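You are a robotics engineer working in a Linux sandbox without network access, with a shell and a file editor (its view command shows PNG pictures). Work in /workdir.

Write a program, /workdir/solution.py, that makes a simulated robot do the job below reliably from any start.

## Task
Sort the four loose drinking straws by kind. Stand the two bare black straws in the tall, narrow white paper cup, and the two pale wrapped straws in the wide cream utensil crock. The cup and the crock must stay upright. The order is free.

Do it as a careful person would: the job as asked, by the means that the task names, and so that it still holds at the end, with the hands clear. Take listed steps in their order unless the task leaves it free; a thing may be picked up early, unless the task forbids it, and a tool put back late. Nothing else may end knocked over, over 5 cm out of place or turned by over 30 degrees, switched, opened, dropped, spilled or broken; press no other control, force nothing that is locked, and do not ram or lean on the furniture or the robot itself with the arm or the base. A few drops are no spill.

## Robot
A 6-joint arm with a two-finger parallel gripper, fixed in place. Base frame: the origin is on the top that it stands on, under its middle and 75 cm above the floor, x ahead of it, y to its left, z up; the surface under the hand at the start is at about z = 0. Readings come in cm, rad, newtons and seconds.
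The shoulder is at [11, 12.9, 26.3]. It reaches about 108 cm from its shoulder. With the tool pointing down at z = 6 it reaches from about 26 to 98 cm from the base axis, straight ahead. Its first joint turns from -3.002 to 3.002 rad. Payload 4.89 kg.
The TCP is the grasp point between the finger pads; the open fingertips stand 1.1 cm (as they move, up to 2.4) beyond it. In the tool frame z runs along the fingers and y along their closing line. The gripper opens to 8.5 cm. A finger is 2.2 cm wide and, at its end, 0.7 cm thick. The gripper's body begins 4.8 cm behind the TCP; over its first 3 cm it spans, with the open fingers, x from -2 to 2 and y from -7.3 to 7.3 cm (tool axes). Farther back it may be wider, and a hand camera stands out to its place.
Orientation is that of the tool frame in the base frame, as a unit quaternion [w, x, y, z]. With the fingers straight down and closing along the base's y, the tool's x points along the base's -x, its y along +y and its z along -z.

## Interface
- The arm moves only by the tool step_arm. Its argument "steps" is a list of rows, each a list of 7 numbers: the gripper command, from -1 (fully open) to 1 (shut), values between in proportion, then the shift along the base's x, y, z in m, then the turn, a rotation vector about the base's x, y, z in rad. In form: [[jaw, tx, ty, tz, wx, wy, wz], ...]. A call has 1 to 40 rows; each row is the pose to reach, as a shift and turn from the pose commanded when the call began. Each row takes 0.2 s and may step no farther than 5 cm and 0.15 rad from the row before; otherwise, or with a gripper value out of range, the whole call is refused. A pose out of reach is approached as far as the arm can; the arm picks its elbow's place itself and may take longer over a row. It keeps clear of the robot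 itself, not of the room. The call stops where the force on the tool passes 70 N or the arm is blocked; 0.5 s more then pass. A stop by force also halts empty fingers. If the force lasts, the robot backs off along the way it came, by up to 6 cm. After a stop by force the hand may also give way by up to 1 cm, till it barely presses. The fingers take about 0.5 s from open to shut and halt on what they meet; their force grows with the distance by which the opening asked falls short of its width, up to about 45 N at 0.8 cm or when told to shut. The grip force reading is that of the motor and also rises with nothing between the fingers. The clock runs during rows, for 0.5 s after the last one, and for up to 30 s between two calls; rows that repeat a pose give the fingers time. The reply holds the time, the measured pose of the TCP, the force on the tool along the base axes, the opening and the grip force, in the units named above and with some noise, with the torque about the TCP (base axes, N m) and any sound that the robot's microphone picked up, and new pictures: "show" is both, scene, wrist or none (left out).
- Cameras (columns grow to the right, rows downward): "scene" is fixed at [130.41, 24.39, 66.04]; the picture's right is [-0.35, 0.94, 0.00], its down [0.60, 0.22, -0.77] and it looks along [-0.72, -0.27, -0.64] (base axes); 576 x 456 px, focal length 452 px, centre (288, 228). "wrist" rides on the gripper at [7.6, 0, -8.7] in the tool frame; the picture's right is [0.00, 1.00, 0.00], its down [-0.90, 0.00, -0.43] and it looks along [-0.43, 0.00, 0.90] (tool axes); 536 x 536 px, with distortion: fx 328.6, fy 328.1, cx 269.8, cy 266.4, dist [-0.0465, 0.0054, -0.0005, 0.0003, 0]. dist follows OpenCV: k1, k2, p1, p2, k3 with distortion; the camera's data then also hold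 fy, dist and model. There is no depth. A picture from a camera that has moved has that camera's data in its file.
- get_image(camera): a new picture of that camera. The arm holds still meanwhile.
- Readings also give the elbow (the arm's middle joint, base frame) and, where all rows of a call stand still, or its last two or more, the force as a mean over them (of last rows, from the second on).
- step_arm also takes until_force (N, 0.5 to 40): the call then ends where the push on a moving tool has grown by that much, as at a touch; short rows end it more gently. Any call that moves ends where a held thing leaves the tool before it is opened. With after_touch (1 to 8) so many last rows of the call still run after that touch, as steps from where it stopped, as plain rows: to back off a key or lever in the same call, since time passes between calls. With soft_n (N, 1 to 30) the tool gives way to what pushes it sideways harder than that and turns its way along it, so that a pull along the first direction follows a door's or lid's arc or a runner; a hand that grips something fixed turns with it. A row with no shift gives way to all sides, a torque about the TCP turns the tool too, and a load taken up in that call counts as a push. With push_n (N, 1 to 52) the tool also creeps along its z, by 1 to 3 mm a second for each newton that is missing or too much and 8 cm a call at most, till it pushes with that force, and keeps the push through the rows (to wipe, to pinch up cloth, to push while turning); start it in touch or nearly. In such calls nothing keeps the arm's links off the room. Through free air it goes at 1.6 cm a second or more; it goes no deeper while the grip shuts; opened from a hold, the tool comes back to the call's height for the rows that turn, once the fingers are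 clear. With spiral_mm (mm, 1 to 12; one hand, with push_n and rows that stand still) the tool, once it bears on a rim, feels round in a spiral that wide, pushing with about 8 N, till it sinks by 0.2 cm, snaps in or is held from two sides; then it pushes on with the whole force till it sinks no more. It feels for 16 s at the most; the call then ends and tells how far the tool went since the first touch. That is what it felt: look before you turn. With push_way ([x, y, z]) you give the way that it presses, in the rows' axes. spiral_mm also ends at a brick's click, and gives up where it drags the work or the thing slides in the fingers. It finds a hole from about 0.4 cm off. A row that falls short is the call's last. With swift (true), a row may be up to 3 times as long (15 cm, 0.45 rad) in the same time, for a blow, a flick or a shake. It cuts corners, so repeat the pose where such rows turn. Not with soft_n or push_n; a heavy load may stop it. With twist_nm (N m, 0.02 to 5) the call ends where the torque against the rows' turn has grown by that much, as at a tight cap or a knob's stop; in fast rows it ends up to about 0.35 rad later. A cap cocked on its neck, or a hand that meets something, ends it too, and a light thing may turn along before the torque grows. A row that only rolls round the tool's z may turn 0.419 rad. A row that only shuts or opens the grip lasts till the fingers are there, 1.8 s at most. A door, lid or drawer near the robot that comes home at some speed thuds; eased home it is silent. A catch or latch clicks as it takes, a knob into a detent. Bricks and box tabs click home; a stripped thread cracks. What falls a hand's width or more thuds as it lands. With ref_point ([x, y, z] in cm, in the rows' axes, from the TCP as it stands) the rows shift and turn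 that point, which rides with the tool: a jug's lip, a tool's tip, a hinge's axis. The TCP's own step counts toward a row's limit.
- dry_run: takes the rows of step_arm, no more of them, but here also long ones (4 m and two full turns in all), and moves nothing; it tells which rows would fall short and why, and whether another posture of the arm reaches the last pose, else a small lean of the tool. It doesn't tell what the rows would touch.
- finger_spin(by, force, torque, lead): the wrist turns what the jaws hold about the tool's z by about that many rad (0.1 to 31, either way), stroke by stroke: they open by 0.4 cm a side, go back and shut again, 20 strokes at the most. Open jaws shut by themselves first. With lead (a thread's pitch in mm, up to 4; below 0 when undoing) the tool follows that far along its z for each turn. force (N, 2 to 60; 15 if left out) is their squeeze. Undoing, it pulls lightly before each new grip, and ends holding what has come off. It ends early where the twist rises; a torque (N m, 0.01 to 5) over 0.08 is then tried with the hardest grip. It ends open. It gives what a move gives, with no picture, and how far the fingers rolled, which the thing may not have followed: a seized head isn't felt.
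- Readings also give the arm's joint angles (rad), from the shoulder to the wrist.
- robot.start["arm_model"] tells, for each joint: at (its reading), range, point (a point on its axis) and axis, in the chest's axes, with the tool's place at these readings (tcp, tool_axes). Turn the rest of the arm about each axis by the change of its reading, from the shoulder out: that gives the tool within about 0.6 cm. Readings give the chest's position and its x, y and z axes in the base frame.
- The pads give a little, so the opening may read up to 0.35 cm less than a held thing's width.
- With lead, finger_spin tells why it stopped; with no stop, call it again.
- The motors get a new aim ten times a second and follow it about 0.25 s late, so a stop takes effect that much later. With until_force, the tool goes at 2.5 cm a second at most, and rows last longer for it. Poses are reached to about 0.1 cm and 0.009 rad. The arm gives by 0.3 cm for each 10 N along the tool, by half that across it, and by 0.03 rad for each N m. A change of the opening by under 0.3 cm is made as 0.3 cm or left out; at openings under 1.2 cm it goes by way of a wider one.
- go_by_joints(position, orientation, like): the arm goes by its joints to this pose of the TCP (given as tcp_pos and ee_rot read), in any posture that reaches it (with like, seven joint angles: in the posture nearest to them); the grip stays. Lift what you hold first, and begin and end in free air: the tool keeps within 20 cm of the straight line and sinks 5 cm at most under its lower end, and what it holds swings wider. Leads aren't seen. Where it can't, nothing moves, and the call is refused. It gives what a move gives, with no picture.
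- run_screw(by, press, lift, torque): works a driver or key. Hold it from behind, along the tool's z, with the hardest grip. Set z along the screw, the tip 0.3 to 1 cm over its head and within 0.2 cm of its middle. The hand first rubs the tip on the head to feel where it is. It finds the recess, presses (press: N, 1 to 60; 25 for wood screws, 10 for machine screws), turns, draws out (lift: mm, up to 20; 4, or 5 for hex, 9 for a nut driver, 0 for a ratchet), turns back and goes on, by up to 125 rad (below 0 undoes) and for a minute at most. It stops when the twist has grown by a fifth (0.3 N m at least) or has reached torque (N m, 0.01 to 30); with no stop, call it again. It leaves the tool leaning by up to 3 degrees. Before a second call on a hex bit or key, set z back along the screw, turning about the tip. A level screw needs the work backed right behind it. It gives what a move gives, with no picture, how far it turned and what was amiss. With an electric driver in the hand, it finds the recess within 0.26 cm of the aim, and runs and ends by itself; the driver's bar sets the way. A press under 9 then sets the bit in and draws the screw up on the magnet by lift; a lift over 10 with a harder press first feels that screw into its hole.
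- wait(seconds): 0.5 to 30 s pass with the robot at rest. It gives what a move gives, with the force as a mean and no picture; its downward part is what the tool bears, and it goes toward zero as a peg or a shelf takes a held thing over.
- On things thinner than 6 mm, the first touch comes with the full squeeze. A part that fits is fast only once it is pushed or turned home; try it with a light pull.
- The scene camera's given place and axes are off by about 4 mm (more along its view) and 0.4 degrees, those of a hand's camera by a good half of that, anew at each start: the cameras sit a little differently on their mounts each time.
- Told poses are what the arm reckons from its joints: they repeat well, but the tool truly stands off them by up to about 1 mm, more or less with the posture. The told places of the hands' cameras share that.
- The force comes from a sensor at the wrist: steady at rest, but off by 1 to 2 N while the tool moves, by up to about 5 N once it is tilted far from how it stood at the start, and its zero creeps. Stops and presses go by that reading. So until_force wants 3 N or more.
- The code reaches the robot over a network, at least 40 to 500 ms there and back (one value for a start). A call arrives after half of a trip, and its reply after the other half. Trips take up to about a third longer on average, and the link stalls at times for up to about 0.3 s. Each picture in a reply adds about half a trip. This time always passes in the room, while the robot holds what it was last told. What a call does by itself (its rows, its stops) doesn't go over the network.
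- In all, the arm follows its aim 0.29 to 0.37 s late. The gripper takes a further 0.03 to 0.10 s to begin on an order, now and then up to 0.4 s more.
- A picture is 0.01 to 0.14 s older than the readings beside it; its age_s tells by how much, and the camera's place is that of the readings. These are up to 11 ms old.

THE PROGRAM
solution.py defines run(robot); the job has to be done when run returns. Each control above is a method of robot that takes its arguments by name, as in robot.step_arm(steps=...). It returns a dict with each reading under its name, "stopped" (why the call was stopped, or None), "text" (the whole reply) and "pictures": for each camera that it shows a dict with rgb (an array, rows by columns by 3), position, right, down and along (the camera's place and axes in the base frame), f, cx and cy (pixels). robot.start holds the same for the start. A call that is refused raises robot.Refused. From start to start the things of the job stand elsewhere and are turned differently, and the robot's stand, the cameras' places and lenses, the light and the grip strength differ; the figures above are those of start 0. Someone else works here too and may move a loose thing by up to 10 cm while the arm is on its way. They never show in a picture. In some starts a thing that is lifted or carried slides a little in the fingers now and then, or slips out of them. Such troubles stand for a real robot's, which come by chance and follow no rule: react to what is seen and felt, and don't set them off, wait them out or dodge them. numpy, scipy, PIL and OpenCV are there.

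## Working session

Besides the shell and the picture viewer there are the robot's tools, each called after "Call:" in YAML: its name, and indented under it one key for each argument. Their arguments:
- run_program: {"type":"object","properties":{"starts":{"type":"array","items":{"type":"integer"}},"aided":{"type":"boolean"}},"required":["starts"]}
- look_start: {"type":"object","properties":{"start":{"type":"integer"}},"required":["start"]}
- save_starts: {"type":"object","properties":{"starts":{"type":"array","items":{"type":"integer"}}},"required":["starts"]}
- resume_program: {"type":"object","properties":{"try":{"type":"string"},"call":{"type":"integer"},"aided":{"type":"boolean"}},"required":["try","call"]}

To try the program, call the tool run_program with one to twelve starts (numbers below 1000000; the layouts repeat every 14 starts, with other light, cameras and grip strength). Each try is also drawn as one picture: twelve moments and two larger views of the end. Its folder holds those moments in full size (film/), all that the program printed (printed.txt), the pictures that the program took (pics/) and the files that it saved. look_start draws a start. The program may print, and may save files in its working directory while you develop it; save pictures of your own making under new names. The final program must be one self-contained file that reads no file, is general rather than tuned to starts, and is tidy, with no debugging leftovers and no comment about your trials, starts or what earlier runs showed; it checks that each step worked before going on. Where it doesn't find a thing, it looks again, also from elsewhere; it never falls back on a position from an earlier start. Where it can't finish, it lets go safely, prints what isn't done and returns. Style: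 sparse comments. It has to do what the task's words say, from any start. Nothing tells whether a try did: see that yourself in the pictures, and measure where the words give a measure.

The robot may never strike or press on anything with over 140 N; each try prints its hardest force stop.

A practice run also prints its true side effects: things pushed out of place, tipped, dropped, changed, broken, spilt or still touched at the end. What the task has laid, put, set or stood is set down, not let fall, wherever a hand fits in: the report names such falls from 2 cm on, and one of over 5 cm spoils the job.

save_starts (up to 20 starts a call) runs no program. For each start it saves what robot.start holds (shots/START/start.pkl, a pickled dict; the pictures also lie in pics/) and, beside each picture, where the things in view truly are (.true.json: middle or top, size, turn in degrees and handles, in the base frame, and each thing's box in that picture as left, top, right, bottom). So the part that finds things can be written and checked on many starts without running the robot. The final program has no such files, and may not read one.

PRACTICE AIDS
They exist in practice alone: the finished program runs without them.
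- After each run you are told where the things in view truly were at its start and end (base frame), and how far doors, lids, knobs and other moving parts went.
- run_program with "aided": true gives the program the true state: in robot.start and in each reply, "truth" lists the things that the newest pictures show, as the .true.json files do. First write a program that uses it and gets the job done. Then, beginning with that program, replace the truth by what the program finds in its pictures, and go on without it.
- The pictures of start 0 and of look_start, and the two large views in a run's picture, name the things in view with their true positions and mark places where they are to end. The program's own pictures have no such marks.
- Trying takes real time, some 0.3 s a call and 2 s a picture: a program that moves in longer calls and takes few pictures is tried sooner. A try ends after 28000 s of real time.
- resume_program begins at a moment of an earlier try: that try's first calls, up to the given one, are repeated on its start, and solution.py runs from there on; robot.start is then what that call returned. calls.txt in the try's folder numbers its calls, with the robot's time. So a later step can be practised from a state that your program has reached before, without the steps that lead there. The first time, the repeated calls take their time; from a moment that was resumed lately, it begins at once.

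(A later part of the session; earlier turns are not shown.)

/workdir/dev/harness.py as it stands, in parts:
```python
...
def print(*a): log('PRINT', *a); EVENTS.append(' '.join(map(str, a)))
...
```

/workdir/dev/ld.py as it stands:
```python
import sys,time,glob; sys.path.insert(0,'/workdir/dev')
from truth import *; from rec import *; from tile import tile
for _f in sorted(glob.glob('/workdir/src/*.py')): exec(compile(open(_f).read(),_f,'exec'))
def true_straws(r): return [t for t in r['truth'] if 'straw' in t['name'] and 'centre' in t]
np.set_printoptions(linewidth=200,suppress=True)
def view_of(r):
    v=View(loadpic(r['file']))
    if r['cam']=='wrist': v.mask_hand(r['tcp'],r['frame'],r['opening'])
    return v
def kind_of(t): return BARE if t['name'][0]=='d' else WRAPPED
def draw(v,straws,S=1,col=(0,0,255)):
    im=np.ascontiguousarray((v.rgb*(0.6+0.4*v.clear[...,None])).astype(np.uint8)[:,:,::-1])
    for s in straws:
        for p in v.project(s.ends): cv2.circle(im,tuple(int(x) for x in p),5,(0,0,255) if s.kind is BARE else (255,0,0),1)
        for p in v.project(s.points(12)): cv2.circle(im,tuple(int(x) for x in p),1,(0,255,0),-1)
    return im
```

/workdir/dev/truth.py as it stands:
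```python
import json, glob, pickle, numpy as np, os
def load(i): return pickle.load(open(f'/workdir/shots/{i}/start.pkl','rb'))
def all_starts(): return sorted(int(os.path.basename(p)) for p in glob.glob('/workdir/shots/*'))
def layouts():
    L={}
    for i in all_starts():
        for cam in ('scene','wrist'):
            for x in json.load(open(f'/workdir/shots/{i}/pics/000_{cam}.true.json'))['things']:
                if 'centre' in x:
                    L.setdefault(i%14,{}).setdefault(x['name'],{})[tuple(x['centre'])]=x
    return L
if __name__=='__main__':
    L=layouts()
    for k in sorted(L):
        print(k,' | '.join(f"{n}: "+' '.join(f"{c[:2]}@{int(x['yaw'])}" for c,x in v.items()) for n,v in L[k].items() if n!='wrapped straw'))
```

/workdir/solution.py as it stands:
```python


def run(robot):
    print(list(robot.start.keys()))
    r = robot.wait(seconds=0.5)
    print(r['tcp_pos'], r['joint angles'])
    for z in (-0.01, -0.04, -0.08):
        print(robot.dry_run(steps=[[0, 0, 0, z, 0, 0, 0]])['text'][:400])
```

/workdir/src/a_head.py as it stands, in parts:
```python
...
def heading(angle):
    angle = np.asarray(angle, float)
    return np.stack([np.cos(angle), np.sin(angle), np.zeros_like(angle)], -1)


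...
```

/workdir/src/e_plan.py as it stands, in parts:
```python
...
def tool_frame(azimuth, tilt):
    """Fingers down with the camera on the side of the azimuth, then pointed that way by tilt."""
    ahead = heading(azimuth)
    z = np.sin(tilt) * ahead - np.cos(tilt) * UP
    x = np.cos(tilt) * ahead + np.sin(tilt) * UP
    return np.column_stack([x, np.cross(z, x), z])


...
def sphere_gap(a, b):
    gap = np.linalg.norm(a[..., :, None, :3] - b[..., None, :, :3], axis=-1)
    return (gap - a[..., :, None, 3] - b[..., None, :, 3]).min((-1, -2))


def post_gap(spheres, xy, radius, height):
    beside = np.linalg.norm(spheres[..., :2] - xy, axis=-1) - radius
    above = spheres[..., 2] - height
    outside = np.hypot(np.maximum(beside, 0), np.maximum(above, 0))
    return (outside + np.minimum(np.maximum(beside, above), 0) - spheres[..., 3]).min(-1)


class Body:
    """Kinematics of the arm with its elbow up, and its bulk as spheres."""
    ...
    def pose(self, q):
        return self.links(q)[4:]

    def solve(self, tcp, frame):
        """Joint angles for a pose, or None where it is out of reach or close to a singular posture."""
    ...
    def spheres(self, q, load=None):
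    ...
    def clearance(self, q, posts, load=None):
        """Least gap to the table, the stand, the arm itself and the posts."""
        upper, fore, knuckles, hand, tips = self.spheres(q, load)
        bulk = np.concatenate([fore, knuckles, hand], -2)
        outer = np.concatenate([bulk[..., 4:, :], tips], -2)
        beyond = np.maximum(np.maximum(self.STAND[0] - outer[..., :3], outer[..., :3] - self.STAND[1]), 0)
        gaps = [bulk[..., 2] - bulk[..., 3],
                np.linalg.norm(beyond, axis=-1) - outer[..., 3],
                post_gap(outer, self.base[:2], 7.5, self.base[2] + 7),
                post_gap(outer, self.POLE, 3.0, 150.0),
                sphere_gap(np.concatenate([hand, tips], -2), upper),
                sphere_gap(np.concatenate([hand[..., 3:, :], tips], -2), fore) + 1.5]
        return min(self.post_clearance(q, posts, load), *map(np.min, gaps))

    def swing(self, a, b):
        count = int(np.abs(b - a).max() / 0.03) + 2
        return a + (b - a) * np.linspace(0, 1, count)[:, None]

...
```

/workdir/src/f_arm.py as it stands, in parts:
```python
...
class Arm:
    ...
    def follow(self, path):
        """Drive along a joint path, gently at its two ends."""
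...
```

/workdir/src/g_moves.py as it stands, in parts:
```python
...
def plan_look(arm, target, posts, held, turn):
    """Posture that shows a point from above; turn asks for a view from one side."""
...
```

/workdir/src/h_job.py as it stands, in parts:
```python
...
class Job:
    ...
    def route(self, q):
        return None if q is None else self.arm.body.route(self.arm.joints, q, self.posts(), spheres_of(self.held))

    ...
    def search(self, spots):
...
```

```bash
cd /workdir && cat > /tmp/x.py <<'EOF'


def run(robot):
    import pickle
    arm = Arm(robot); b = arm.body; rng = np.random.default_rng(int(arm.tcp.sum() * 100)); out = []
    q0 = plan_look(arm, np.array([48., 0, 1]), [], None, 0)
    arm.follow(b.route(arm.joints, q0, []))
    while len(out) < 350:
        p = rng.uniform(24, 62) * heading(rng.uniform(-1.5, 1.5))
        if rng.random() < 0.6:
            frame = tool_frame(rng.uniform(-3.14, 3.14), np.radians(rng.uniform(25, 55))); p[2] = 3
        else:
            frame = tool_frame(rng.uniform(-3.14, 3.14), -np.radians(rng.uniform(25, 55))); p[2] = rng.uniform(19, 40)
        q = b.solve(p, frame); hi = b.solve(p + 8 * UP, frame)
        if q is None or hi is None or b.clearance(np.array([q, hi]), []) < 0 or np.abs(q - hi).max() > 1: continue
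        if b.clearance(q, []) > 6 and q[2] < 2.45 and rng.random() < 0.9: continue
        path = b.route(arm.joints, hi, [])
        if path is None: continue
        path = path[np.linspace(0, len(path) - 1, 31).astype(int)][1:]
        path = np.vstack([path, b.swing(hi, q)[np.linspace(0, len(b.swing(hi, q)) - 1, 5).astype(int)][1:]])
        rows = [np.r_[0, (t - arm.tcp) / 100, Rotation.from_matrix(r @ arm.frame.T).as_rotvec()].tolist() for t, r in zip(*b.pose(path))]
        try: text = robot.dry_run(steps=rows)['text']
        except robot.Refused as e: text = 'REFUSED ' + str(e)
        out.append((path, text))
    pickle.dump(out, open('cal.pkl', 'wb'))
    print(sum('short' in t for _, t in out), [t[:100] for _, t in out if 'fall short:' not in t][:2])
EOF
cat src/[a-g]*.py /tmp/x.py > solution.py
```

```text
(no output)
```

Call:
run_program:
  starts: [9,2]
  aided: true

```text
start 9: the program ran to its end; ended at 68 s after 351 calls; force stops 0; side effects: none; picture: runs/013_start9/film.png
truly, at the start (base frame, cm): drinking straw middle [50.0, -19.7, 0.9], turned -180.0 degrees; drinking straw middle [50.0, -5.7, 0.9], turned -180.0 degrees; wrapped straw middle [50.0, -12.7, 0.9], turned -180.0 degrees; wrapped straw middle [50.0, 1.3, 0.9], turned -180.0 degrees; bamboo tray middle [49.0, -9.2, 0.8], turned 90.0 degrees
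truly, at the end (base frame, cm): drinking straw middle [50.0, -19.7, 0.9], turned -180.0 degrees; paper cup top [44.6, -36.6, 0.6], turned -147.0 degrees; drinking straw middle [50.0, -5.7, 0.9], turned -180.0 degrees; wrapped straw middle [50.0, -12.7, 0.9], turned -180.0 degrees; wrapped straw middle [50.0, 1.3, 0.9], turned -180.0 degrees; bamboo tray middle [49.0, -9.2, 0.8], turned 90.0 degrees
46 ['every row is in reach', 'every row is in reach']

start 2: the program ran to its end; ended at 108 s after 351 calls; force stops 0; side effects: none; picture: runs/013_start2/film.png
truly, at the start (base frame, cm): drinking straw middle [60.9, -14.5, 0.9], turned 180.0 degrees; drinking straw middle [60.9, -0.5, 0.9], turned 180.0 degrees; wrapped straw middle [60.9, -7.5, 0.9], turned 180.0 degrees; wrapped straw middle [60.9, 6.5, 0.9], turned 180.0 degrees; bamboo tray middle [59.9, -4.0, 0.8], turned 90.0 degrees; utensil crock middle [40.9, 45.9, 8.0], turned 83.0 degrees
truly, at the end (base frame, cm): drinking straw middle [60.9, -14.5, 0.9], turned 180.0 degrees; drinking straw middle [60.9, -0.5, 0.9], turned 180.0 degrees; wrapped straw middle [60.9, -7.5, 0.9], turned 180.0 degrees; wrapped straw middle [60.9, 6.5, 0.9], turned 180.0 degrees; bamboo tray middle [59.9, -4.0, 0.8], turned 90.0 degrees
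50 ['every row is in reach', 'every row is in reach']
```

```bash
cd /workdir && cat > dev/t18.py <<'EOF'
exec(open('/workdir/dev/ld.py').read())
import re
class R: pass
rows=[]
for i in (9,2):
    r=R(); r.start=load(i); b=Body(r.start)
    for path,text in pickle.load(open(f'runs/013_start{i}/cal.pkl','rb')):
        def feats(q):
            up,fo,kn,ha,ti=b.spheres(q)
            return [b.clearance(q,[]),sphere_gap(kn,up).min(),sphere_gap(ha,up).min(),post_gap(np.concatenate([kn,ha],-2),b.base[:2],7.5,b.base[2]+7).min(),np.atleast_2d(q)[:,2].max()]
        m=re.search(r'\(row (\d+): (.*?);',text)
        if m: 
            k=int(m[1])-1; rows.append((1,m[2][:40],k,feats(path[k]),path[k],b.pose(path[k])[0]))
        else: rows.append((0,text[:20],-1,feats(path),path[-1],b.pose(path[-1])[0]))
import collections
print(collections.Counter(r[1] for r in rows))
for r in sorted([r for r in rows if r[0]],key=lambda r:-r[3][0])[:40]: print(r[1][:28],r[2],np.round(r[3],1),r[4].round(2),r[5].round())
G=np.array([r[3] for r in rows if not r[0]]); print(np.percentile(G,[0,1,5,25,50,95,100],axis=0).round(1))
EOF
python dev/t18.py
```

```text
Counter({'every row is in reac': 604, 'joint 6 at its end (1 is at the shoulder': 50, "the arm would meet the robot's body": 46})
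joint 6 at its end (1 is at  28 [14.2 26.7 29.1 34.3  1.7] [ 0.87  0.12  1.66  1.2   1.1  -2.45] [13. 46. 37.]
joint 6 at its end (1 is at  28 [12.6 14.6 14.  15.7  2.4] [-0.43  0.65  2.44  3.91  1.37  2.84] [61. -5. 12.]
joint 6 at its end (1 is at  28 [12.4 26.6 24.5 27.3  1.7] [ 0.45  0.18  1.73  1.02  1.41 -2.89] [28. 30. 32.]
joint 6 at its end (1 is at  29 [12.4 16.3 22.9 19.9  2.3] [-1.16  0.5   2.34  3.19  0.95  2.13] [ 50. -33.  11.]
joint 6 at its end (1 is at  28 [11.9 26.8 28.  29.6  1.7] [ 0.38 -0.01  1.67  1.11  1.49 -2.89] [33. 27. 40.]
the arm would meet the robot 11 [11.2 24.3 23.  24.   1.9] [ 0.63 -0.45  1.93  1.42  1.6  -0.16] [22. 27. 43.]
joint 6 at its end (1 is at  25 [11.  25.2 22.5 23.9  1.9] [-0.73 -0.29  1.88  1.19  1.64  2.55] [34. -9. 40.]
joint 6 at its end (1 is at  26 [10.7 16.  25.3 19.4  2.3] [-1.38  0.29  2.34  2.89  1.15  1.92] [ 38. -42.  14.]
joint 6 at its end (1 is at  23 [10.6 23.1 31.9 30.6  2. ] [-1.57  0.42  2.02  2.63  1.17  1.6 ] [ 29. -57.  15.]
joint 6 at its end (1 is at  21 [10.2 26.4 22.5 24.3  1.8] [-1.3  -0.23  1.76  1.07  1.75  1.95] [ 22. -25.  44.]
joint 6 at its end (1 is at  24 [10.2 24.4 21.1 22.4  1.9] [-0.87  0.01  1.94  1.25  1.76  2.41] [ 31. -16.  29.]
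joint 6 at its end (1 is at  23 [10.1 25.2 19.  20.4  1.9] [-0.97 -0.11  1.89  1.07  1.76  2.29] [ 28. -16.  36.]
joint 6 at its end (1 is at  27 [10.1 12.4 22.3 14.9  2.5] [-1.36  0.24  2.46  2.92  1.13  1.91] [ 38. -36.  13.]
joint 6 at its end (1 is at  26 [10.  10.2 20.1 11.7  2.5] [-1.15  0.16  2.53  2.97  1.23  2.06] [ 42. -28.  14.]
the arm would meet the robot 19 [10.  18.  22.3 20.5  2.2] [ 0.57 -0.47  2.25  2.11  1.78  0.17] [32. 27. 37.]
joint 6 at its end (1 is at  27 [ 9.8 10.3 18.9 12.   2.5] [ 0.81  0.22  2.54  3.13  1.81 -2.44] [29. 36. 13.]
joint 6 at its end (1 is at  23 [ 9.6 15.6 23.4 18.4  2.4] [ 1.04  0.26  2.36  3.08  1.84 -2.21] [25. 47. 17.]
joint 6 at its end (1 is at  24 [ 9.6 13.1 21.1 15.4  2.4] [ 1.    0.24  2.44  3.14  1.84 -2.28] [25. 43. 16.]
the arm would meet the robot 27 [ 9.5 20.2 11.1 12.4  2.2] [ 0.54 -0.53  2.2   1.2   1.3  -2.47] [ 9. 25. 34.]
the arm would meet the robot 19 [ 9.3 18.4 24.7 21.6  2.2] [ 0.61 -0.45  2.23  2.23  1.87  0.18] [34. 27. 40.]
joint 6 at its end (1 is at  22 [ 8.9  9.3 18.1 10.2  2.6] [ 1.01  0.09  2.56  3.15  1.8  -2.19] [22. 40. 18.]
joint 6 at its end (1 is at  21 [ 8.8 21.3 14.8 13.7  2.1] [-1.41 -0.37  2.13  1.3   1.78  1.93] [ 18. -20.  33.]
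joint 6 at its end (1 is at  28 [ 8.6 13.2 22.9 16.   2.4] [ 1.24  0.27  2.43  2.93  1.97 -2.04] [16. 42. 12.]
the arm would meet the robot 15 [ 8.5 14.9 16.  13.4  2.4] [ 0.55 -0.57  2.37  2.    1.99  0.23] [29. 18. 33.]
joint 6 at its end (1 is at  21 [ 8.5 13.1 24.  14.6  2.4] [-1.44  0.01  2.43  2.73  1.34  1.73] [ 30. -39.  19.]
the arm would meet the robot 15 [ 8.5  8.6 18.   8.5  2.6] [ 0.58 -0.49  2.57  2.44  1.79 -1.76] [28. 24. 26.]
joint 6 at its end (1 is at  24 [ 8.5 26.2 24.7 24.5  1.8] [-1.41 -0.28  1.77  1.13  2.    1.84] [ 14. -28.  46.]
the arm would meet the robot 13 [ 8.4 10.7 18.8 11.4  2.5] [ 0.56 -0.57  2.51  2.32  1.83 -1.73] [29. 23. 30.]
the arm would meet the robot 13 [ 8.3 21.1 22.4 20.6  2.1] [ 0.62 -0.42  2.11  1.74  2.02  0.41] [31. 21. 39.]
joint 6 at its end (1 is at  24 [ 8.2 17.2 25.7 20.7  2.3] [ 1.32  0.3   2.3   2.93  2.03 -1.92] [16. 49. 16.]
joint 6 at its end (1 is at  23 [ 8.2  8.6 17.3  9.6  2.6] [-0.97  0.12  2.58  3.19  1.39  2.22] [ 44. -24.  17.]
the arm would meet the robot 21 [ 8.1 18.  20.2 16.5  2.3] [ 0.63 -0.38  2.25  1.77  2.05  1.15] [28. 19. 32.]
joint 6 at its end (1 is at  25 [ 8.  13.2 22.9 15.8  2.4] [ 1.33  0.23  2.43  2.93  2.06 -1.89] [15. 42. 15.]
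the arm would meet the robot 13 [ 8.  11.4 19.2 12.   2.5] [ 0.61 -0.49  2.48  2.26  2.01 -1.58] [30. 20. 29.]
joint 6 at its end (1 is at  22 [ 8.   8.4 16.5  9.3  2.6] [ 0.9   0.12  2.59  3.27  1.73 -2.3 ] [25. 39. 18.]
joint 6 at its end (1 is at  23 [ 7.9  8.3 17.8  9.1  2.6] [-0.99  0.07  2.59  3.11  1.4   2.2 ] [ 43. -24.  17.]
the arm would meet the robot 20 [ 7.8 14.9 14.4 12.4  2.4] [ 0.59 -0.55  2.38  1.81  2.09  0.9 ] [26. 15. 31.]
joint 6 at its end (1 is at  22 [ 7.7  8.  15.8  9.1  2.6] [ 1.05  0.15  2.6   3.32  1.81 -2.24] [20. 41. 18.]
the arm would meet the robot 23 [ 7.7 16.1 24.2 18.   2.3] [ 0.58 -0.45  2.33  2.42  2.11  0.43] [37. 22. 40.]
joint 6 at its end (1 is at  25 [ 7.5 14.  21.3 16.9  2.4] [ 1.27  0.36  2.42  3.21  2.13 -2.05] [19. 45. 15.]
[[ 0.   1.8  2.9  1.2  1.6]
 [ 1.1  2.4  4.9  3.5  1.6]
 [ 2.3  5.1  8.5  6.4  1.8]
 [ 3.9 11.9 16.5 12.6  2. ]
 [ 4.5 17.6 21.9 19.5  2.3]
 [ 7.4 25.9 30.5 33.2  2.7]
 [11.2 26.6 31.2 36.4  2.8]]
```

```bash
cd /workdir && python - <<'EOF'
s=open('src/e_plan.py').read()
s=s.replace("post_gap(outer, self.POLE, 3.0, 150.0),","post_gap(np.concatenate([upper, bulk, tips], -2), self.POLE, 3.0, 150.0),")
open('src/e_plan.py','w').write(s)
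s=open('dev/t18.py').read()
s=s[:s.index("import collections")]
s=s.replace("path[k],b.pose(path[k])[0]))","path[k],b.pose(path[k])[0],Rotation.from_matrix(b.pose(path[k])[1]@b.pose(path[0])[1].T).magnitude()))")
s+='''
print(sorted(round(r[6],2) for r in rows if r[1].startswith('joint')))
for r in sorted([r for r in rows if r[1].startswith('the arm')],key=lambda r:-r[3][0]): print(r[2],np.round(r[3],1),r[4].round(2),r[5].round())
G=np.array([r[3] for r in rows if not r[0]]); print(np.percentile(G,[0,1,5,25,50,95,100],axis=0).round(1))
'''
open('dev/t18.py','w').write(s)
EOF
python dev/t18.py
```

```text
[3.02, 3.03, 3.03, 3.04, 3.04, 3.04, 3.04, 3.05, 3.05, 3.05, 3.06, 3.06, 3.06, 3.06, 3.07, 3.07, 3.07, 3.07, 3.07, 3.08, 3.08, 3.08, 3.08, 3.09, 3.09, 3.09, 3.09, 3.09, 3.1, 3.1, 3.1, 3.1, 3.1, 3.11, 3.11, 3.11, 3.11, 3.11, 3.12, 3.12, 3.12, 3.12, 3.13, 3.13, 3.13, 3.13, 3.13, 3.13, 3.14, 3.14]
28 [ 6.2  7.8 10.5  8.1  2.6] [ 1.19  0.65  2.63  3.86  2.32 -2.28] [23. 34. 12.]
31 [ 4.2 16.7  4.2  9.1  2.3] [-0.34 -0.63  2.35  1.1   1.2  -2.66] [22. 18. 31.]
29 [ 3.  15.8  4.4  7.4  2.4] [-1.12 -0.64  2.38  1.23  1.36 -2.78] [27. -1. 28.]
33 [ 2.8 17.7  4.2  8.7  2.3] [-2.46 -0.9   2.32  1.    1.21 -2.47] [ 16. -20.  34.]
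32 [ 2.8 13.2  2.8 11.   2.5] [-1.62 -0.66  2.47  1.26  1.09 -2.5 ] [ 30. -11.  27.]
29 [ 2.7  1.6 10.8  2.9  2.8] [ 0.43  0.33  2.78  3.36  2.21 -1.97] [33. 11. 11.]
29 [ 2.   0.8 11.   2.2  2.8] [0.35 0.31 2.8  3.24 0.83 1.75] [21. 37. 11.]
28 [ 2.   1.3 10.7  2.5  2.8] [-0.8   0.26  2.79  3.32  0.94  1.93] [46. -2. 12.]
29 [1.6 0.7 9.8 1.9 2.8] [ 0.44  0.28  2.81  3.38  2.12 -2.08] [32. 13. 11.]
33 [ 1.4  1.8 10.   2.7  2.8] [-1.    0.61  2.78  3.47  2.09 -1.72] [ 21. -21.   3.]
17 [ 1.2 20.7 25.2 23.1  2.1] [ 0.75 -0.32  2.13  1.92  2.14  0.62] [33. 26. 38.]
33 [ 0.9  0.7 10.9  0.9  2.8] [-0.43 -0.65  2.8   2.71  2.31  0.81] [ 28. -13.  29.]
30 [0.8 1.2 9.4 1.8 2.8] [-1.22  0.05  2.79  2.28  0.97  0.73] [35. -2.  9.]
33 [ 0.6 11.  15.  10.1  2.5] [-1.13  0.88  2.54  3.66  0.7   1.88] [ 50. -18.   3.]
33 [0.5 6.6 5.7 3.4 2.7] [-0.78  1.01  2.69  4.2   2.17 -2.35] [ 30. -24.   3.]
29 [ 0.5 21.2 28.  25.7  2.1] [-1.86 -0.3   2.11  1.69  0.7  -1.73] [ 27. -41.  41.]
23 [ 0.4 16.1 17.5 15.6  2.3] [ 0.52 -0.68  2.33  1.93  2.03  0.65] [29. 16. 38.]
19 [ 0.3 17.2 15.8 14.4  2.3] [ 0.52 -0.65  2.29  1.71  1.96  0.63] [26. 16. 36.]
19 [ 0.3 10.9 12.  10.1  2.5] [ 0.68 -0.36  2.51  1.91  1.97 -0.89] [21. 17. 21.]
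33 [ 0.2 11.6 15.3 10.6  2.5] [-1.51  0.89  2.52  3.67  2.45 -1.9 ] [  3. -37.   3.]
33 [ 0.2  6.1 12.5  5.9  2.7] [-1.37  0.8   2.67  3.58  2.37 -1.72] [  8. -30.   3.]
21 [ 0.1 18.  20.2 16.5  2.3] [ 0.63 -0.38  2.25  1.77  2.05  1.15] [28. 19. 32.]
26 [ 0.  19.3 24.4 18.8  2.2] [ 0.65 -0.38  2.2   1.76  2.3   1.43] [32. 17. 37.]
26 [-0.1 23.6 34.7 32.2  2. ] [-1.91  0.44  1.97  2.03  0.92  0.86] [ 17. -53.  14.]
26 [-0.1 24.  35.5 33.1  1.9] [-1.91  0.45  1.95  2.07  0.96  0.91] [ 16. -55.  14.]
15 [-0.1 14.9 16.  13.4  2.4] [ 0.55 -0.57  2.37  2.    1.99  0.23] [29. 18. 33.]
27 [-0.2 20.2 11.1 12.4  2.2] [ 0.54 -0.53  2.2   1.2   1.3  -2.47] [ 9. 25. 34.]
28 [-0.2 25.1 31.9 36.   1.9] [-1.93  0.46  1.85  1.86  1.39  0.33] [  6. -50.  12.]
25 [-0.3 25.  29.4 35.1  1.9] [-1.93  0.46  1.87  1.63  1.15  0.35] [ 14. -46.  14.]
13 [-0.5 10.7 18.8 11.4  2.5] [ 0.56 -0.57  2.51  2.32  1.83 -1.73] [29. 23. 30.]
18 [-0.5  7.9 14.   7.3  2.6] [ 0.67 -0.39  2.6   2.16  2.17 -1.2 ] [25. 15. 22.]
23 [-0.6 16.1 24.2 18.   2.3] [ 0.58 -0.45  2.33  2.42  2.11  0.43] [37. 22. 40.]
13 [-0.6 21.1 22.4 20.6  2.1] [ 0.62 -0.42  2.11  1.74  2.02  0.41] [31. 21. 39.]
19 [-0.6 18.  22.3 20.5  2.2] [ 0.57 -0.47  2.25  2.11  1.78  0.17] [32. 27. 37.]
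15 [-0.9  8.6 18.   8.5  2.6] [ 0.58 -0.49  2.57  2.44  1.79 -1.76] [28. 24. 26.]
19 [-1.1 18.4 24.7 21.6  2.2] [ 0.61 -0.45  2.23  2.23  1.87  0.18] [34. 27. 40.]
20 [-1.2 14.9 14.4 12.4  2.4] [ 0.59 -0.55  2.38  1.81  2.09  0.9 ] [26. 15. 31.]
26 [-1.2 24.3 35.1 34.2  1.9] [-1.97  0.5   1.92  1.97  0.88  0.8 ] [ 14. -55.  13.]
29 [-1.2 24.7 26.2 30.   1.9] [-1.97  0.54  1.9   1.52  1.28  0.22] [ 11. -40.  11.]
17 [-1.2  9.3 14.2  9.   2.6] [ 0.65 -0.42  2.56  2.09  2.13 -1.24] [25. 15. 23.]
29 [-1.2 26.6 36.  40.5  1.7] [-1.98  0.25  1.67  1.47  0.7  -2.13] [ 16. -58.  36.]
16 [-1.3  9.1 10.4  8.8  2.6] [ 0.59 -0.62  2.57  1.95  1.98 -1.31] [22. 15. 24.]
11 [-1.4 24.3 23.  24.   1.9] [ 0.63 -0.45  1.93  1.42  1.6  -0.16] [22. 27. 43.]
29 [-1.4 25.1 34.2 36.3  1.8] [-1.98  0.49  1.85  1.94  1.3   0.56] [  5. -52.  11.]
13 [-1.5 11.4 19.2 12.   2.5] [ 0.61 -0.49  2.48  2.26  2.01 -1.58] [30. 20. 29.]
23 [-1.9 17.3 19.6 15.8  2.3] [ 0.63 -0.48  2.28  1.79  2.19  1.16] [29. 16. 35.]
[[ 0.   1.8  2.9  1.2  1.6]
 [ 1.1  2.4  4.9  3.5  1.6]
 [ 2.1  5.1  8.5  6.4  1.8]
 [ 3.8 11.9 16.5 12.6  2. ]
 [ 4.5 17.6 21.9 19.5  2.3]
 [ 6.6 25.9 30.5 33.2  2.7]
 [11.2 26.6 31.2 36.4  2.8]]
```

```bash
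cd /workdir; wc -l src/*.py dev/*.py; cat src/a_head.py src/e_plan.py src/f_arm.py
```

```text
   113 src/a_head.py
    86 src/b_view.py
    85 src/c_vessel.py
   215 src/d_straw.py
   185 src/e_plan.py
    80 src/f_arm.py
   106 src/g_moves.py
   323 src/h_job.py
    19 dev/cam0.py
    40 dev/exp1.py
   110 dev/exp2.py
   127 dev/exp3.py
   101 dev/exp4.py
    56 dev/harness.py
    16 dev/ld.py
    67 dev/lib0.py
    15 dev/mont.py
    12 dev/rec.py
    22 dev/sab1.py
     5 dev/show.py
     9 dev/slid.py
    24 dev/t1.py
    11 dev/t10.py
    20 dev/t11.py
    11 dev/t12.py
    13 dev/t13.py
    20 dev/t14.py
    28 dev/t15.py
    11 dev/t16.py
     7 dev/t17.py
    18 dev/t18.py
    13 dev/t2.py
    16 dev/t3.py
    19 dev/t4.py
    22 dev/t5.py
    25 dev/t6.py
    17 dev/t7.py
    17 dev/t8.py
    11 dev/t9.py
    12 dev/tile.py
    15 dev/truth.py
  2122 total
"""Sort loose drinking straws: bare black ones into the paper cup, wrapped ones into the crock.

A straw is pinched near one end with the hand leaning along it, swung upright, lowered until it
touches the vessel's floor and let go. Lengths are in cm, in the base frame.
"""
from dataclasses import dataclass, field

import cv2
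import numpy as np
from scipy import optimize
from scipy.spatial.transform import Rotation

UP = np.array([0.0, 0.0, 1.0])


@dataclass(frozen=True)
class Shape:
    name: str
    height: float
    rim: float
    foot: float
    mouth: float
    floor: float
    floor_radius: float


@dataclass(frozen=True)
class Kind:
    name: str
    length: float
    width: float
    pale: bool
    home: Shape


CUP = Shape("paper cup", height=14.5, rim=4.55, foot=3.0, mouth=4.15, floor=0.6, floor_radius=2.8)
CROCK = Shape("utensil crock", height=15.8, rim=6.35, foot=6.0, mouth=5.1, floor=1.0, floor_radius=5.2)
BARE = Kind("black straw", length=21.0, width=0.6, pale=False, home=CUP)
WRAPPED = Kind("wrapped straw", length=23.5, width=0.7, pale=True, home=CROCK)
KINDS = (BARE, WRAPPED)
LYING_Z = 0.9


@dataclass(eq=False)
class Straw:
    kind: Kind
    ends: np.ndarray
    quality: float = 1.0

    @property
    def middle(self):
        return self.ends.mean(0)

    @property
    def axis(self):
        return unit(self.ends[1] - self.ends[0])

    def distance(self, points):
        offset = points - self.ends[0]
        along = np.clip(offset @ self.axis, 0, np.linalg.norm(self.ends[1] - self.ends[0]))
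        return np.linalg.norm(offset - along[..., None] * self.axis, axis=-1)

    def points(self, count):
        return np.linspace(*self.ends, count)


@dataclass(eq=False)
class Vessel:
    kind: Kind
    xy: np.ndarray = None
    straws: list = field(default_factory=list)

    @property
    def shape(self):
        return self.kind.home

    def move_to(self, xy):
        for straw in self.straws:
            straw.ends[:, :2] += xy - self.xy
        self.xy = xy

    def posts(self):
        """The vessel and the straws in it as upright posts (xy, radius, height)."""
        tops = [(point[:2], 0.5, point[2]) for straw in self.straws for point in straw.points(9)[6:]]
        return [(self.xy, self.shape.rim, self.shape.height)] + tops


def unit(v):
    return v / np.linalg.norm(v, axis=-1, keepdims=True)


def heading(angle):
    angle = np.asarray(angle, float)
    return np.stack([np.cos(angle), np.sin(angle), np.zeros_like(angle)], -1)


def bearing(v):
    return float(np.arctan2(v[1], v[0]))


def lifted(xy, z):
    return np.array([xy[0], xy[1], z], float)


def in_reach(places):
    distance = np.linalg.norm(places[..., :2], axis=-1)
    return (distance > 22) & (distance < 120) & (places[..., 0] > -5)


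def square_grid(reach, step):
    ticks = np.arange(-reach, reach + step / 2, step)
    return np.stack(np.meshgrid(ticks, ticks), -1).reshape(-1, 2)


# ---------------------------------------------------------------- arm geometry and paths

def tool_frame(azimuth, tilt):
    """Fingers down with the camera on the side of the azimuth, then pointed that way by tilt."""
    ahead = heading(azimuth)
    z = np.sin(tilt) * ahead - np.cos(tilt) * UP
    x = np.cos(tilt) * ahead + np.sin(tilt) * UP
    return np.column_stack([x, np.cross(z, x), z])


def triad(first, second):
    normal = unit(np.cross(first, second))
    return np.column_stack([first, normal, np.cross(first, normal)])


def chain(a, b, count, radius):
    """Spheres (x, y, z, r) from a to b; a and b may hold many poses."""
    a, b = np.broadcast_arrays(np.asarray(a, float), np.asarray(b, float))
    centres = a[..., None, :] + (b - a)[..., None, :] * np.linspace(0, 1, count)[:, None]
    return np.concatenate([centres, np.full(centres.shape[:-1] + (1,), radius)], -1)


def sphere_gap(a, b):
    gap = np.linalg.norm(a[..., :, None, :3] - b[..., None, :, :3], axis=-1)
    return (gap - a[..., :, None, 3] - b[..., None, :, 3]).min((-1, -2))


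def post_gap(spheres, xy, radius, height):
    beside = np.linalg.norm(spheres[..., :2] - xy, axis=-1) - radius
    above = spheres[..., 2] - height
    outside = np.hypot(np.maximum(beside, 0), np.maximum(above, 0))
    return (outside + np.minimum(np.maximum(beside, above), 0) - spheres[..., 3]).min(-1)


class Body:
    """Kinematics of the arm with its elbow up, and its bulk as spheres."""

    HAND = np.vstack([chain([0, 0, -26], [0, 0, -11], 5, 4.7), chain([0, -4.5, -5], [0, 4.5, -5], 5, 2.4),
                      chain([4.5, 0, -11], [7.8, 0, -10], 2, 2.8)])
    FINGERS = np.vstack([chain([0, side, -2], [0, side, 1.2], 3, 1.3) for side in (-1.4, 1.4)])
    STAND = np.array([[-12, -22, -50], [16.5, 13.5, 10.5]])
    POLE = np.array([-8.0, -17.0])

    def __init__(self, start):
        model = start["arm_model"]
        points = np.array(model["point"]) + start["chest position"]
        side = np.array(model["axis"][1])

        def span(a, b):
            return np.linalg.norm(np.cross(points[b] - points[a], side))

        self.base = lifted(points[0], points[1][2])
        self.upper, self.fore = span(1, 3), span(3, 4)
        self.offset = (points[5] - points[0]) @ side
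        self.knuckle = abs((points[6] - points[5]) @ model["axis"][5])
        self.hand = (np.add(model["tcp"], start["chest position"]) - points[5]) @ model["axis"][6]
        self.limits = np.delete(np.array(model["range"]), 2, 0)

    def links(self, q):
        q = np.asarray(q, float)
        s = [q[..., i, None] for i in range(6)]
        out = heading(q[..., 0])
        side = np.cross(UP, out)
        elbow = self.base + self.upper * (np.sin(s[1]) * out + np.cos(s[1]) * UP)
        wrist = elbow + self.fore * (np.sin(s[1] + s[2]) * out + np.cos(s[1] + s[2]) * UP)
        pitch = s[1] + s[2] - s[3]
        neck = np.cos(pitch) * out - np.sin(pitch) * UP
        z = np.cos(s[4]) * side + np.sin(s[4]) * np.cross(side, neck)
        x = -np.cos(s[5]) * neck - np.sin(s[5]) * np.cross(z, neck)
        tcp = wrist + self.offset * side + self.knuckle * neck + self.hand * z
        return side, elbow, wrist, neck, tcp, np.stack([x, np.cross(z, x), z], -1)

    def pose(self, q):
        return self.links(q)[4:]

    def solve(self, tcp, frame):
        """Joint angles for a pose, or None where it is out of reach or close to a singular posture."""
        x, z = frame[:, 0], frame[:, 2]
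        centre = tcp - self.hand * z - self.base
        radius = np.hypot(centre[0], centre[1])
        if radius < self.offset + 6:
            return None
        q1 = bearing(centre) - np.arcsin(self.offset / radius)
        out, side = heading(q1), heading(q1 + np.pi / 2)
        if abs(z @ side) > 0.93:
            return None
        neck = unit(np.cross(z, side))
        wrist = centre - self.knuckle * neck
        ahead, above = wrist @ out, wrist[2]
        bend = (ahead ** 2 + above ** 2 - self.upper ** 2 - self.fore ** 2) / (2 * self.upper * self.fore)
        if abs(bend) > 0.96:
            return None
        q3 = np.arccos(bend)
        q2 = np.arctan2(ahead, above) - np.arctan2(self.fore * np.sin(q3), self.upper + self.fore * bend)
        q = np.array([q1, q2, q3, q2 + q3 - np.arctan2(-neck[2], neck @ out), np.arccos(z @ side),
                      np.arctan2(-x @ np.cross(z, neck), -x @ neck)])
        return q if self.slack(q) > 0.03 else None

    def slack(self, q):
        return min(np.min(q - self.limits[:, 0]), np.min(self.limits[:, 1] - q))

    def spheres(self, q, load=None):
        side, elbow, wrist, neck, tcp, frame = self.links(q)

        def ride(spheres):
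            centres = tcp[..., None, :] + spheres[:, :3] @ np.swapaxes(frame, -1, -2)
            return np.concatenate([centres, spheres[:, 3:] + 0 * centres[..., :1]], -1)

        bend = wrist + self.offset * side
        upper = chain(self.base + self.offset * side, elbow + self.offset * side, 8, 6.0)
        fore = chain(elbow, wrist, 10, 4.6)
        knuckles = np.concatenate([chain(wrist - 2.5 * side, bend, 5, 4.6),
                                   chain(bend - 2 * neck, bend + self.knuckle * neck, 4, 4.6)], -2)
        tips = ride(self.FINGERS if load is None else np.vstack([self.FINGERS, load]))
        return upper, fore, knuckles, ride(self.HAND), tips

    def post_clearance(self, q, posts, load=None):
        """Least gap to upright posts (xy, radius, height)."""
        everything = np.concatenate(self.spheres(q, load), -2)
        return min([post_gap(everything, *post).min() for post in posts], default=np.inf)

    def clearance(self, q, posts, load=None):
        """Least gap to the table, the stand, the arm itself and the posts."""
        upper, fore, knuckles, hand, tips = self.spheres(q, load)
        bulk = np.concatenate([fore, knuckles, hand], -2)
        outer = np.concatenate([bulk[..., 4:, :], tips], -2)
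        beyond = np.maximum(np.maximum(self.STAND[0] - outer[..., :3], outer[..., :3] - self.STAND[1]), 0)
        gaps = [bulk[..., 2] - bulk[..., 3],
                np.linalg.norm(beyond, axis=-1) - outer[..., 3],
                post_gap(outer, self.base[:2], 7.5, self.base[2] + 7),
                post_gap(np.concatenate([upper, bulk, tips], -2), self.POLE, 3.0, 150.0),
                sphere_gap(np.concatenate([hand, tips], -2), upper),
                sphere_gap(np.concatenate([hand[..., 3:, :], tips], -2), fore) + 1.5]
        return min(self.post_clearance(q, posts, load), *map(np.min, gaps))

    def swing(self, a, b):
        count = int(np.abs(b - a).max() / 0.03) + 2
        return a + (b - a) * np.linspace(0, 1, count)[:, None]

    def glide(self, a, b, point):
        """From posture a to b with a point of the hand on a straight line, or None."""
        tcp, frames = self.pose(self.swing(a, b))
        line = np.linspace(tcp[0] + frames[0] @ point, tcp[-1] + frames[-1] @ point, len(tcp))
        path = [self.solve(p - frame @ point, frame) for p, frame in zip(line, frames)]
        if any(q is None for q in path) or np.abs(np.diff(path, axis=0)).max() > 0.12:
            return None

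    def raised(self, q, height):
        tcp, frame = self.pose(q)
        if tcp[2] >= height:
            return q
        inward = unit(lifted(self.base - tcp, 0))
        for back in (0, 5, 10, 20):
            higher = self.solve(lifted(tcp, height) + back * inward, frame)
            if higher is not None and np.abs(higher - q).max() < 1.5:
                return higher
        return q

    def route(self, a, b, posts, load=None):
        """Joint path from a to b that keeps clear of everything known, or None."""
        point = np.zeros(3) if load is None else load[:, :3].mean(0)
        wanted = min(3.0, self.clearance(np.array([a, b]), posts, load) - 0.3)
        ends = np.vstack([self.FINGERS] if load is None else [self.FINGERS, load])[:, :3]

        def lowest(q):
            tcp, frame = self.pose(q)
            return (tcp[:, 2:] + frame[:, 2] @ ends.T).min()

        floor = min(12.0, lowest(np.array([a, b])) - 0.3)
        options = [[a, b]] + [[a, self.raised(a, z), self.raised(b, z), b] for z in (15, 22, 30, 38, 46, 55)]
        for turn in (a[0], b[0], (a[0] + b[0]) / 2):
            tucked = np.array([turn, -0.1, 1.65, 1.55, np.pi / 2, (a[5] + b[5]) / 2])
            options.append([a, self.raised(a, 35), tucked, self.raised(b, 35), b])
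        for straight in (True, False):
            for stops in options:
                legs = [self.glide(p, q, point) if straight else self.swing(p, q) for p, q in zip(stops, stops[1:])]
                if any(leg is None for leg in legs):
                    continue
                path = np.vstack(legs)
                if lowest(path) >= floor and self.clearance(path, posts, load) >= wanted:
                    return path
        return None


# ---------------------------------------------------------------- driving the arm

class Setback(Exception):
    """A step did not work out; the job goes on from a fresh look."""


class Arm:
    def __init__(self, robot):
        self.robot = robot
        self.body = Body(robot.start)
        self.state = robot.start
        self.jaw = -1.0
        self.camera = (robot.start["pictures"]["wrist"]["position"] - self.tcp) @ self.frame

    @property
    def tcp(self):
        return np.array(self.state["tcp_pos"], float)

    @property
    def frame(self):
        return Rotation.from_quat(np.roll(self.state["ee_rot"], -1)).as_matrix()

    @property
    def joints(self):
        return np.delete(np.array(self.state["joint angles"], float), 2)

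    @property
    def opening(self):
        return self.state["opening"]

    def send(self, poses, **options):
        """Run through poses; returns why the arm stopped, or None."""
        tcp, frame = self.tcp, self.frame
        for first in range(0, len(poses), 40):
            batch = poses[first:first + 40]
            rows = [np.r_[self.jaw, (p - tcp) / 100, Rotation.from_matrix(r @ frame.T).as_rotvec()].tolist()
                    for p, r in batch]
            self.state = self.robot.step_arm(steps=rows, **options)
            if self.state["stopped"]:
                return self.state["stopped"]
            tcp, frame = batch[-1]
        return None

    def follow(self, path):
        """Drive along a joint path, gently at its two ends."""
        tcp, frames = self.body.pose(path)
        turns = Rotation.from_matrix(frames[1:] @ np.swapaxes(frames[:-1], 1, 2)).magnitude()
        cost = np.max([np.linalg.norm(np.diff(tcp, axis=0), axis=1) / 3.8, turns / 0.115,
                       np.abs(np.diff(path, axis=0)).max(1) / 0.14], 0)
        along = np.r_[0, np.cumsum(cost + 1e-6)]
        count = int(along[-1]) + 3
        speed = np.minimum(1.0, np.minimum(np.arange(count) + 1, np.arange(count, 0, -1)) / 3)
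        marks = np.cumsum(speed) / speed.sum() * along[-1]
        rows = np.column_stack([np.interp(marks, along, column) for column in path.T])
        return self.send(list(zip(*self.body.pose(np.vstack([rows, rows[-1]])))))

    def slide(self, tcp, frame=None, step=2.0, **options):
        """Straight move; returns why the arm stopped, or None."""
        start, facing = self.tcp, self.frame
        frame = facing if frame is None else frame
        turn = Rotation.from_matrix(frame @ facing.T).as_rotvec()
        count = int(max(np.linalg.norm(tcp - start) / step, np.linalg.norm(turn) / 0.06)) + 1
        shares = np.r_[np.arange(1, count + 1) / count, 1.0]
        return self.send([(start + (tcp - start) * s, Rotation.from_rotvec(turn * s).as_matrix() @ facing)
                          for s in shares], **options)

    def set_jaw(self, width):
        self.jaw = float(np.clip(1 - 2 * width / 8.5, -1, 1))

    def grip(self, width):
        self.set_jaw(width)
        self.send([(self.tcp, self.frame)] * 4)

    def look(self, camera):
        view = View(self.robot.get_image(camera=camera)["pictures"][camera])
        if camera == "wrist":
            view.mask_hand(self.tcp, self.frame, self.opening)
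        return view
```

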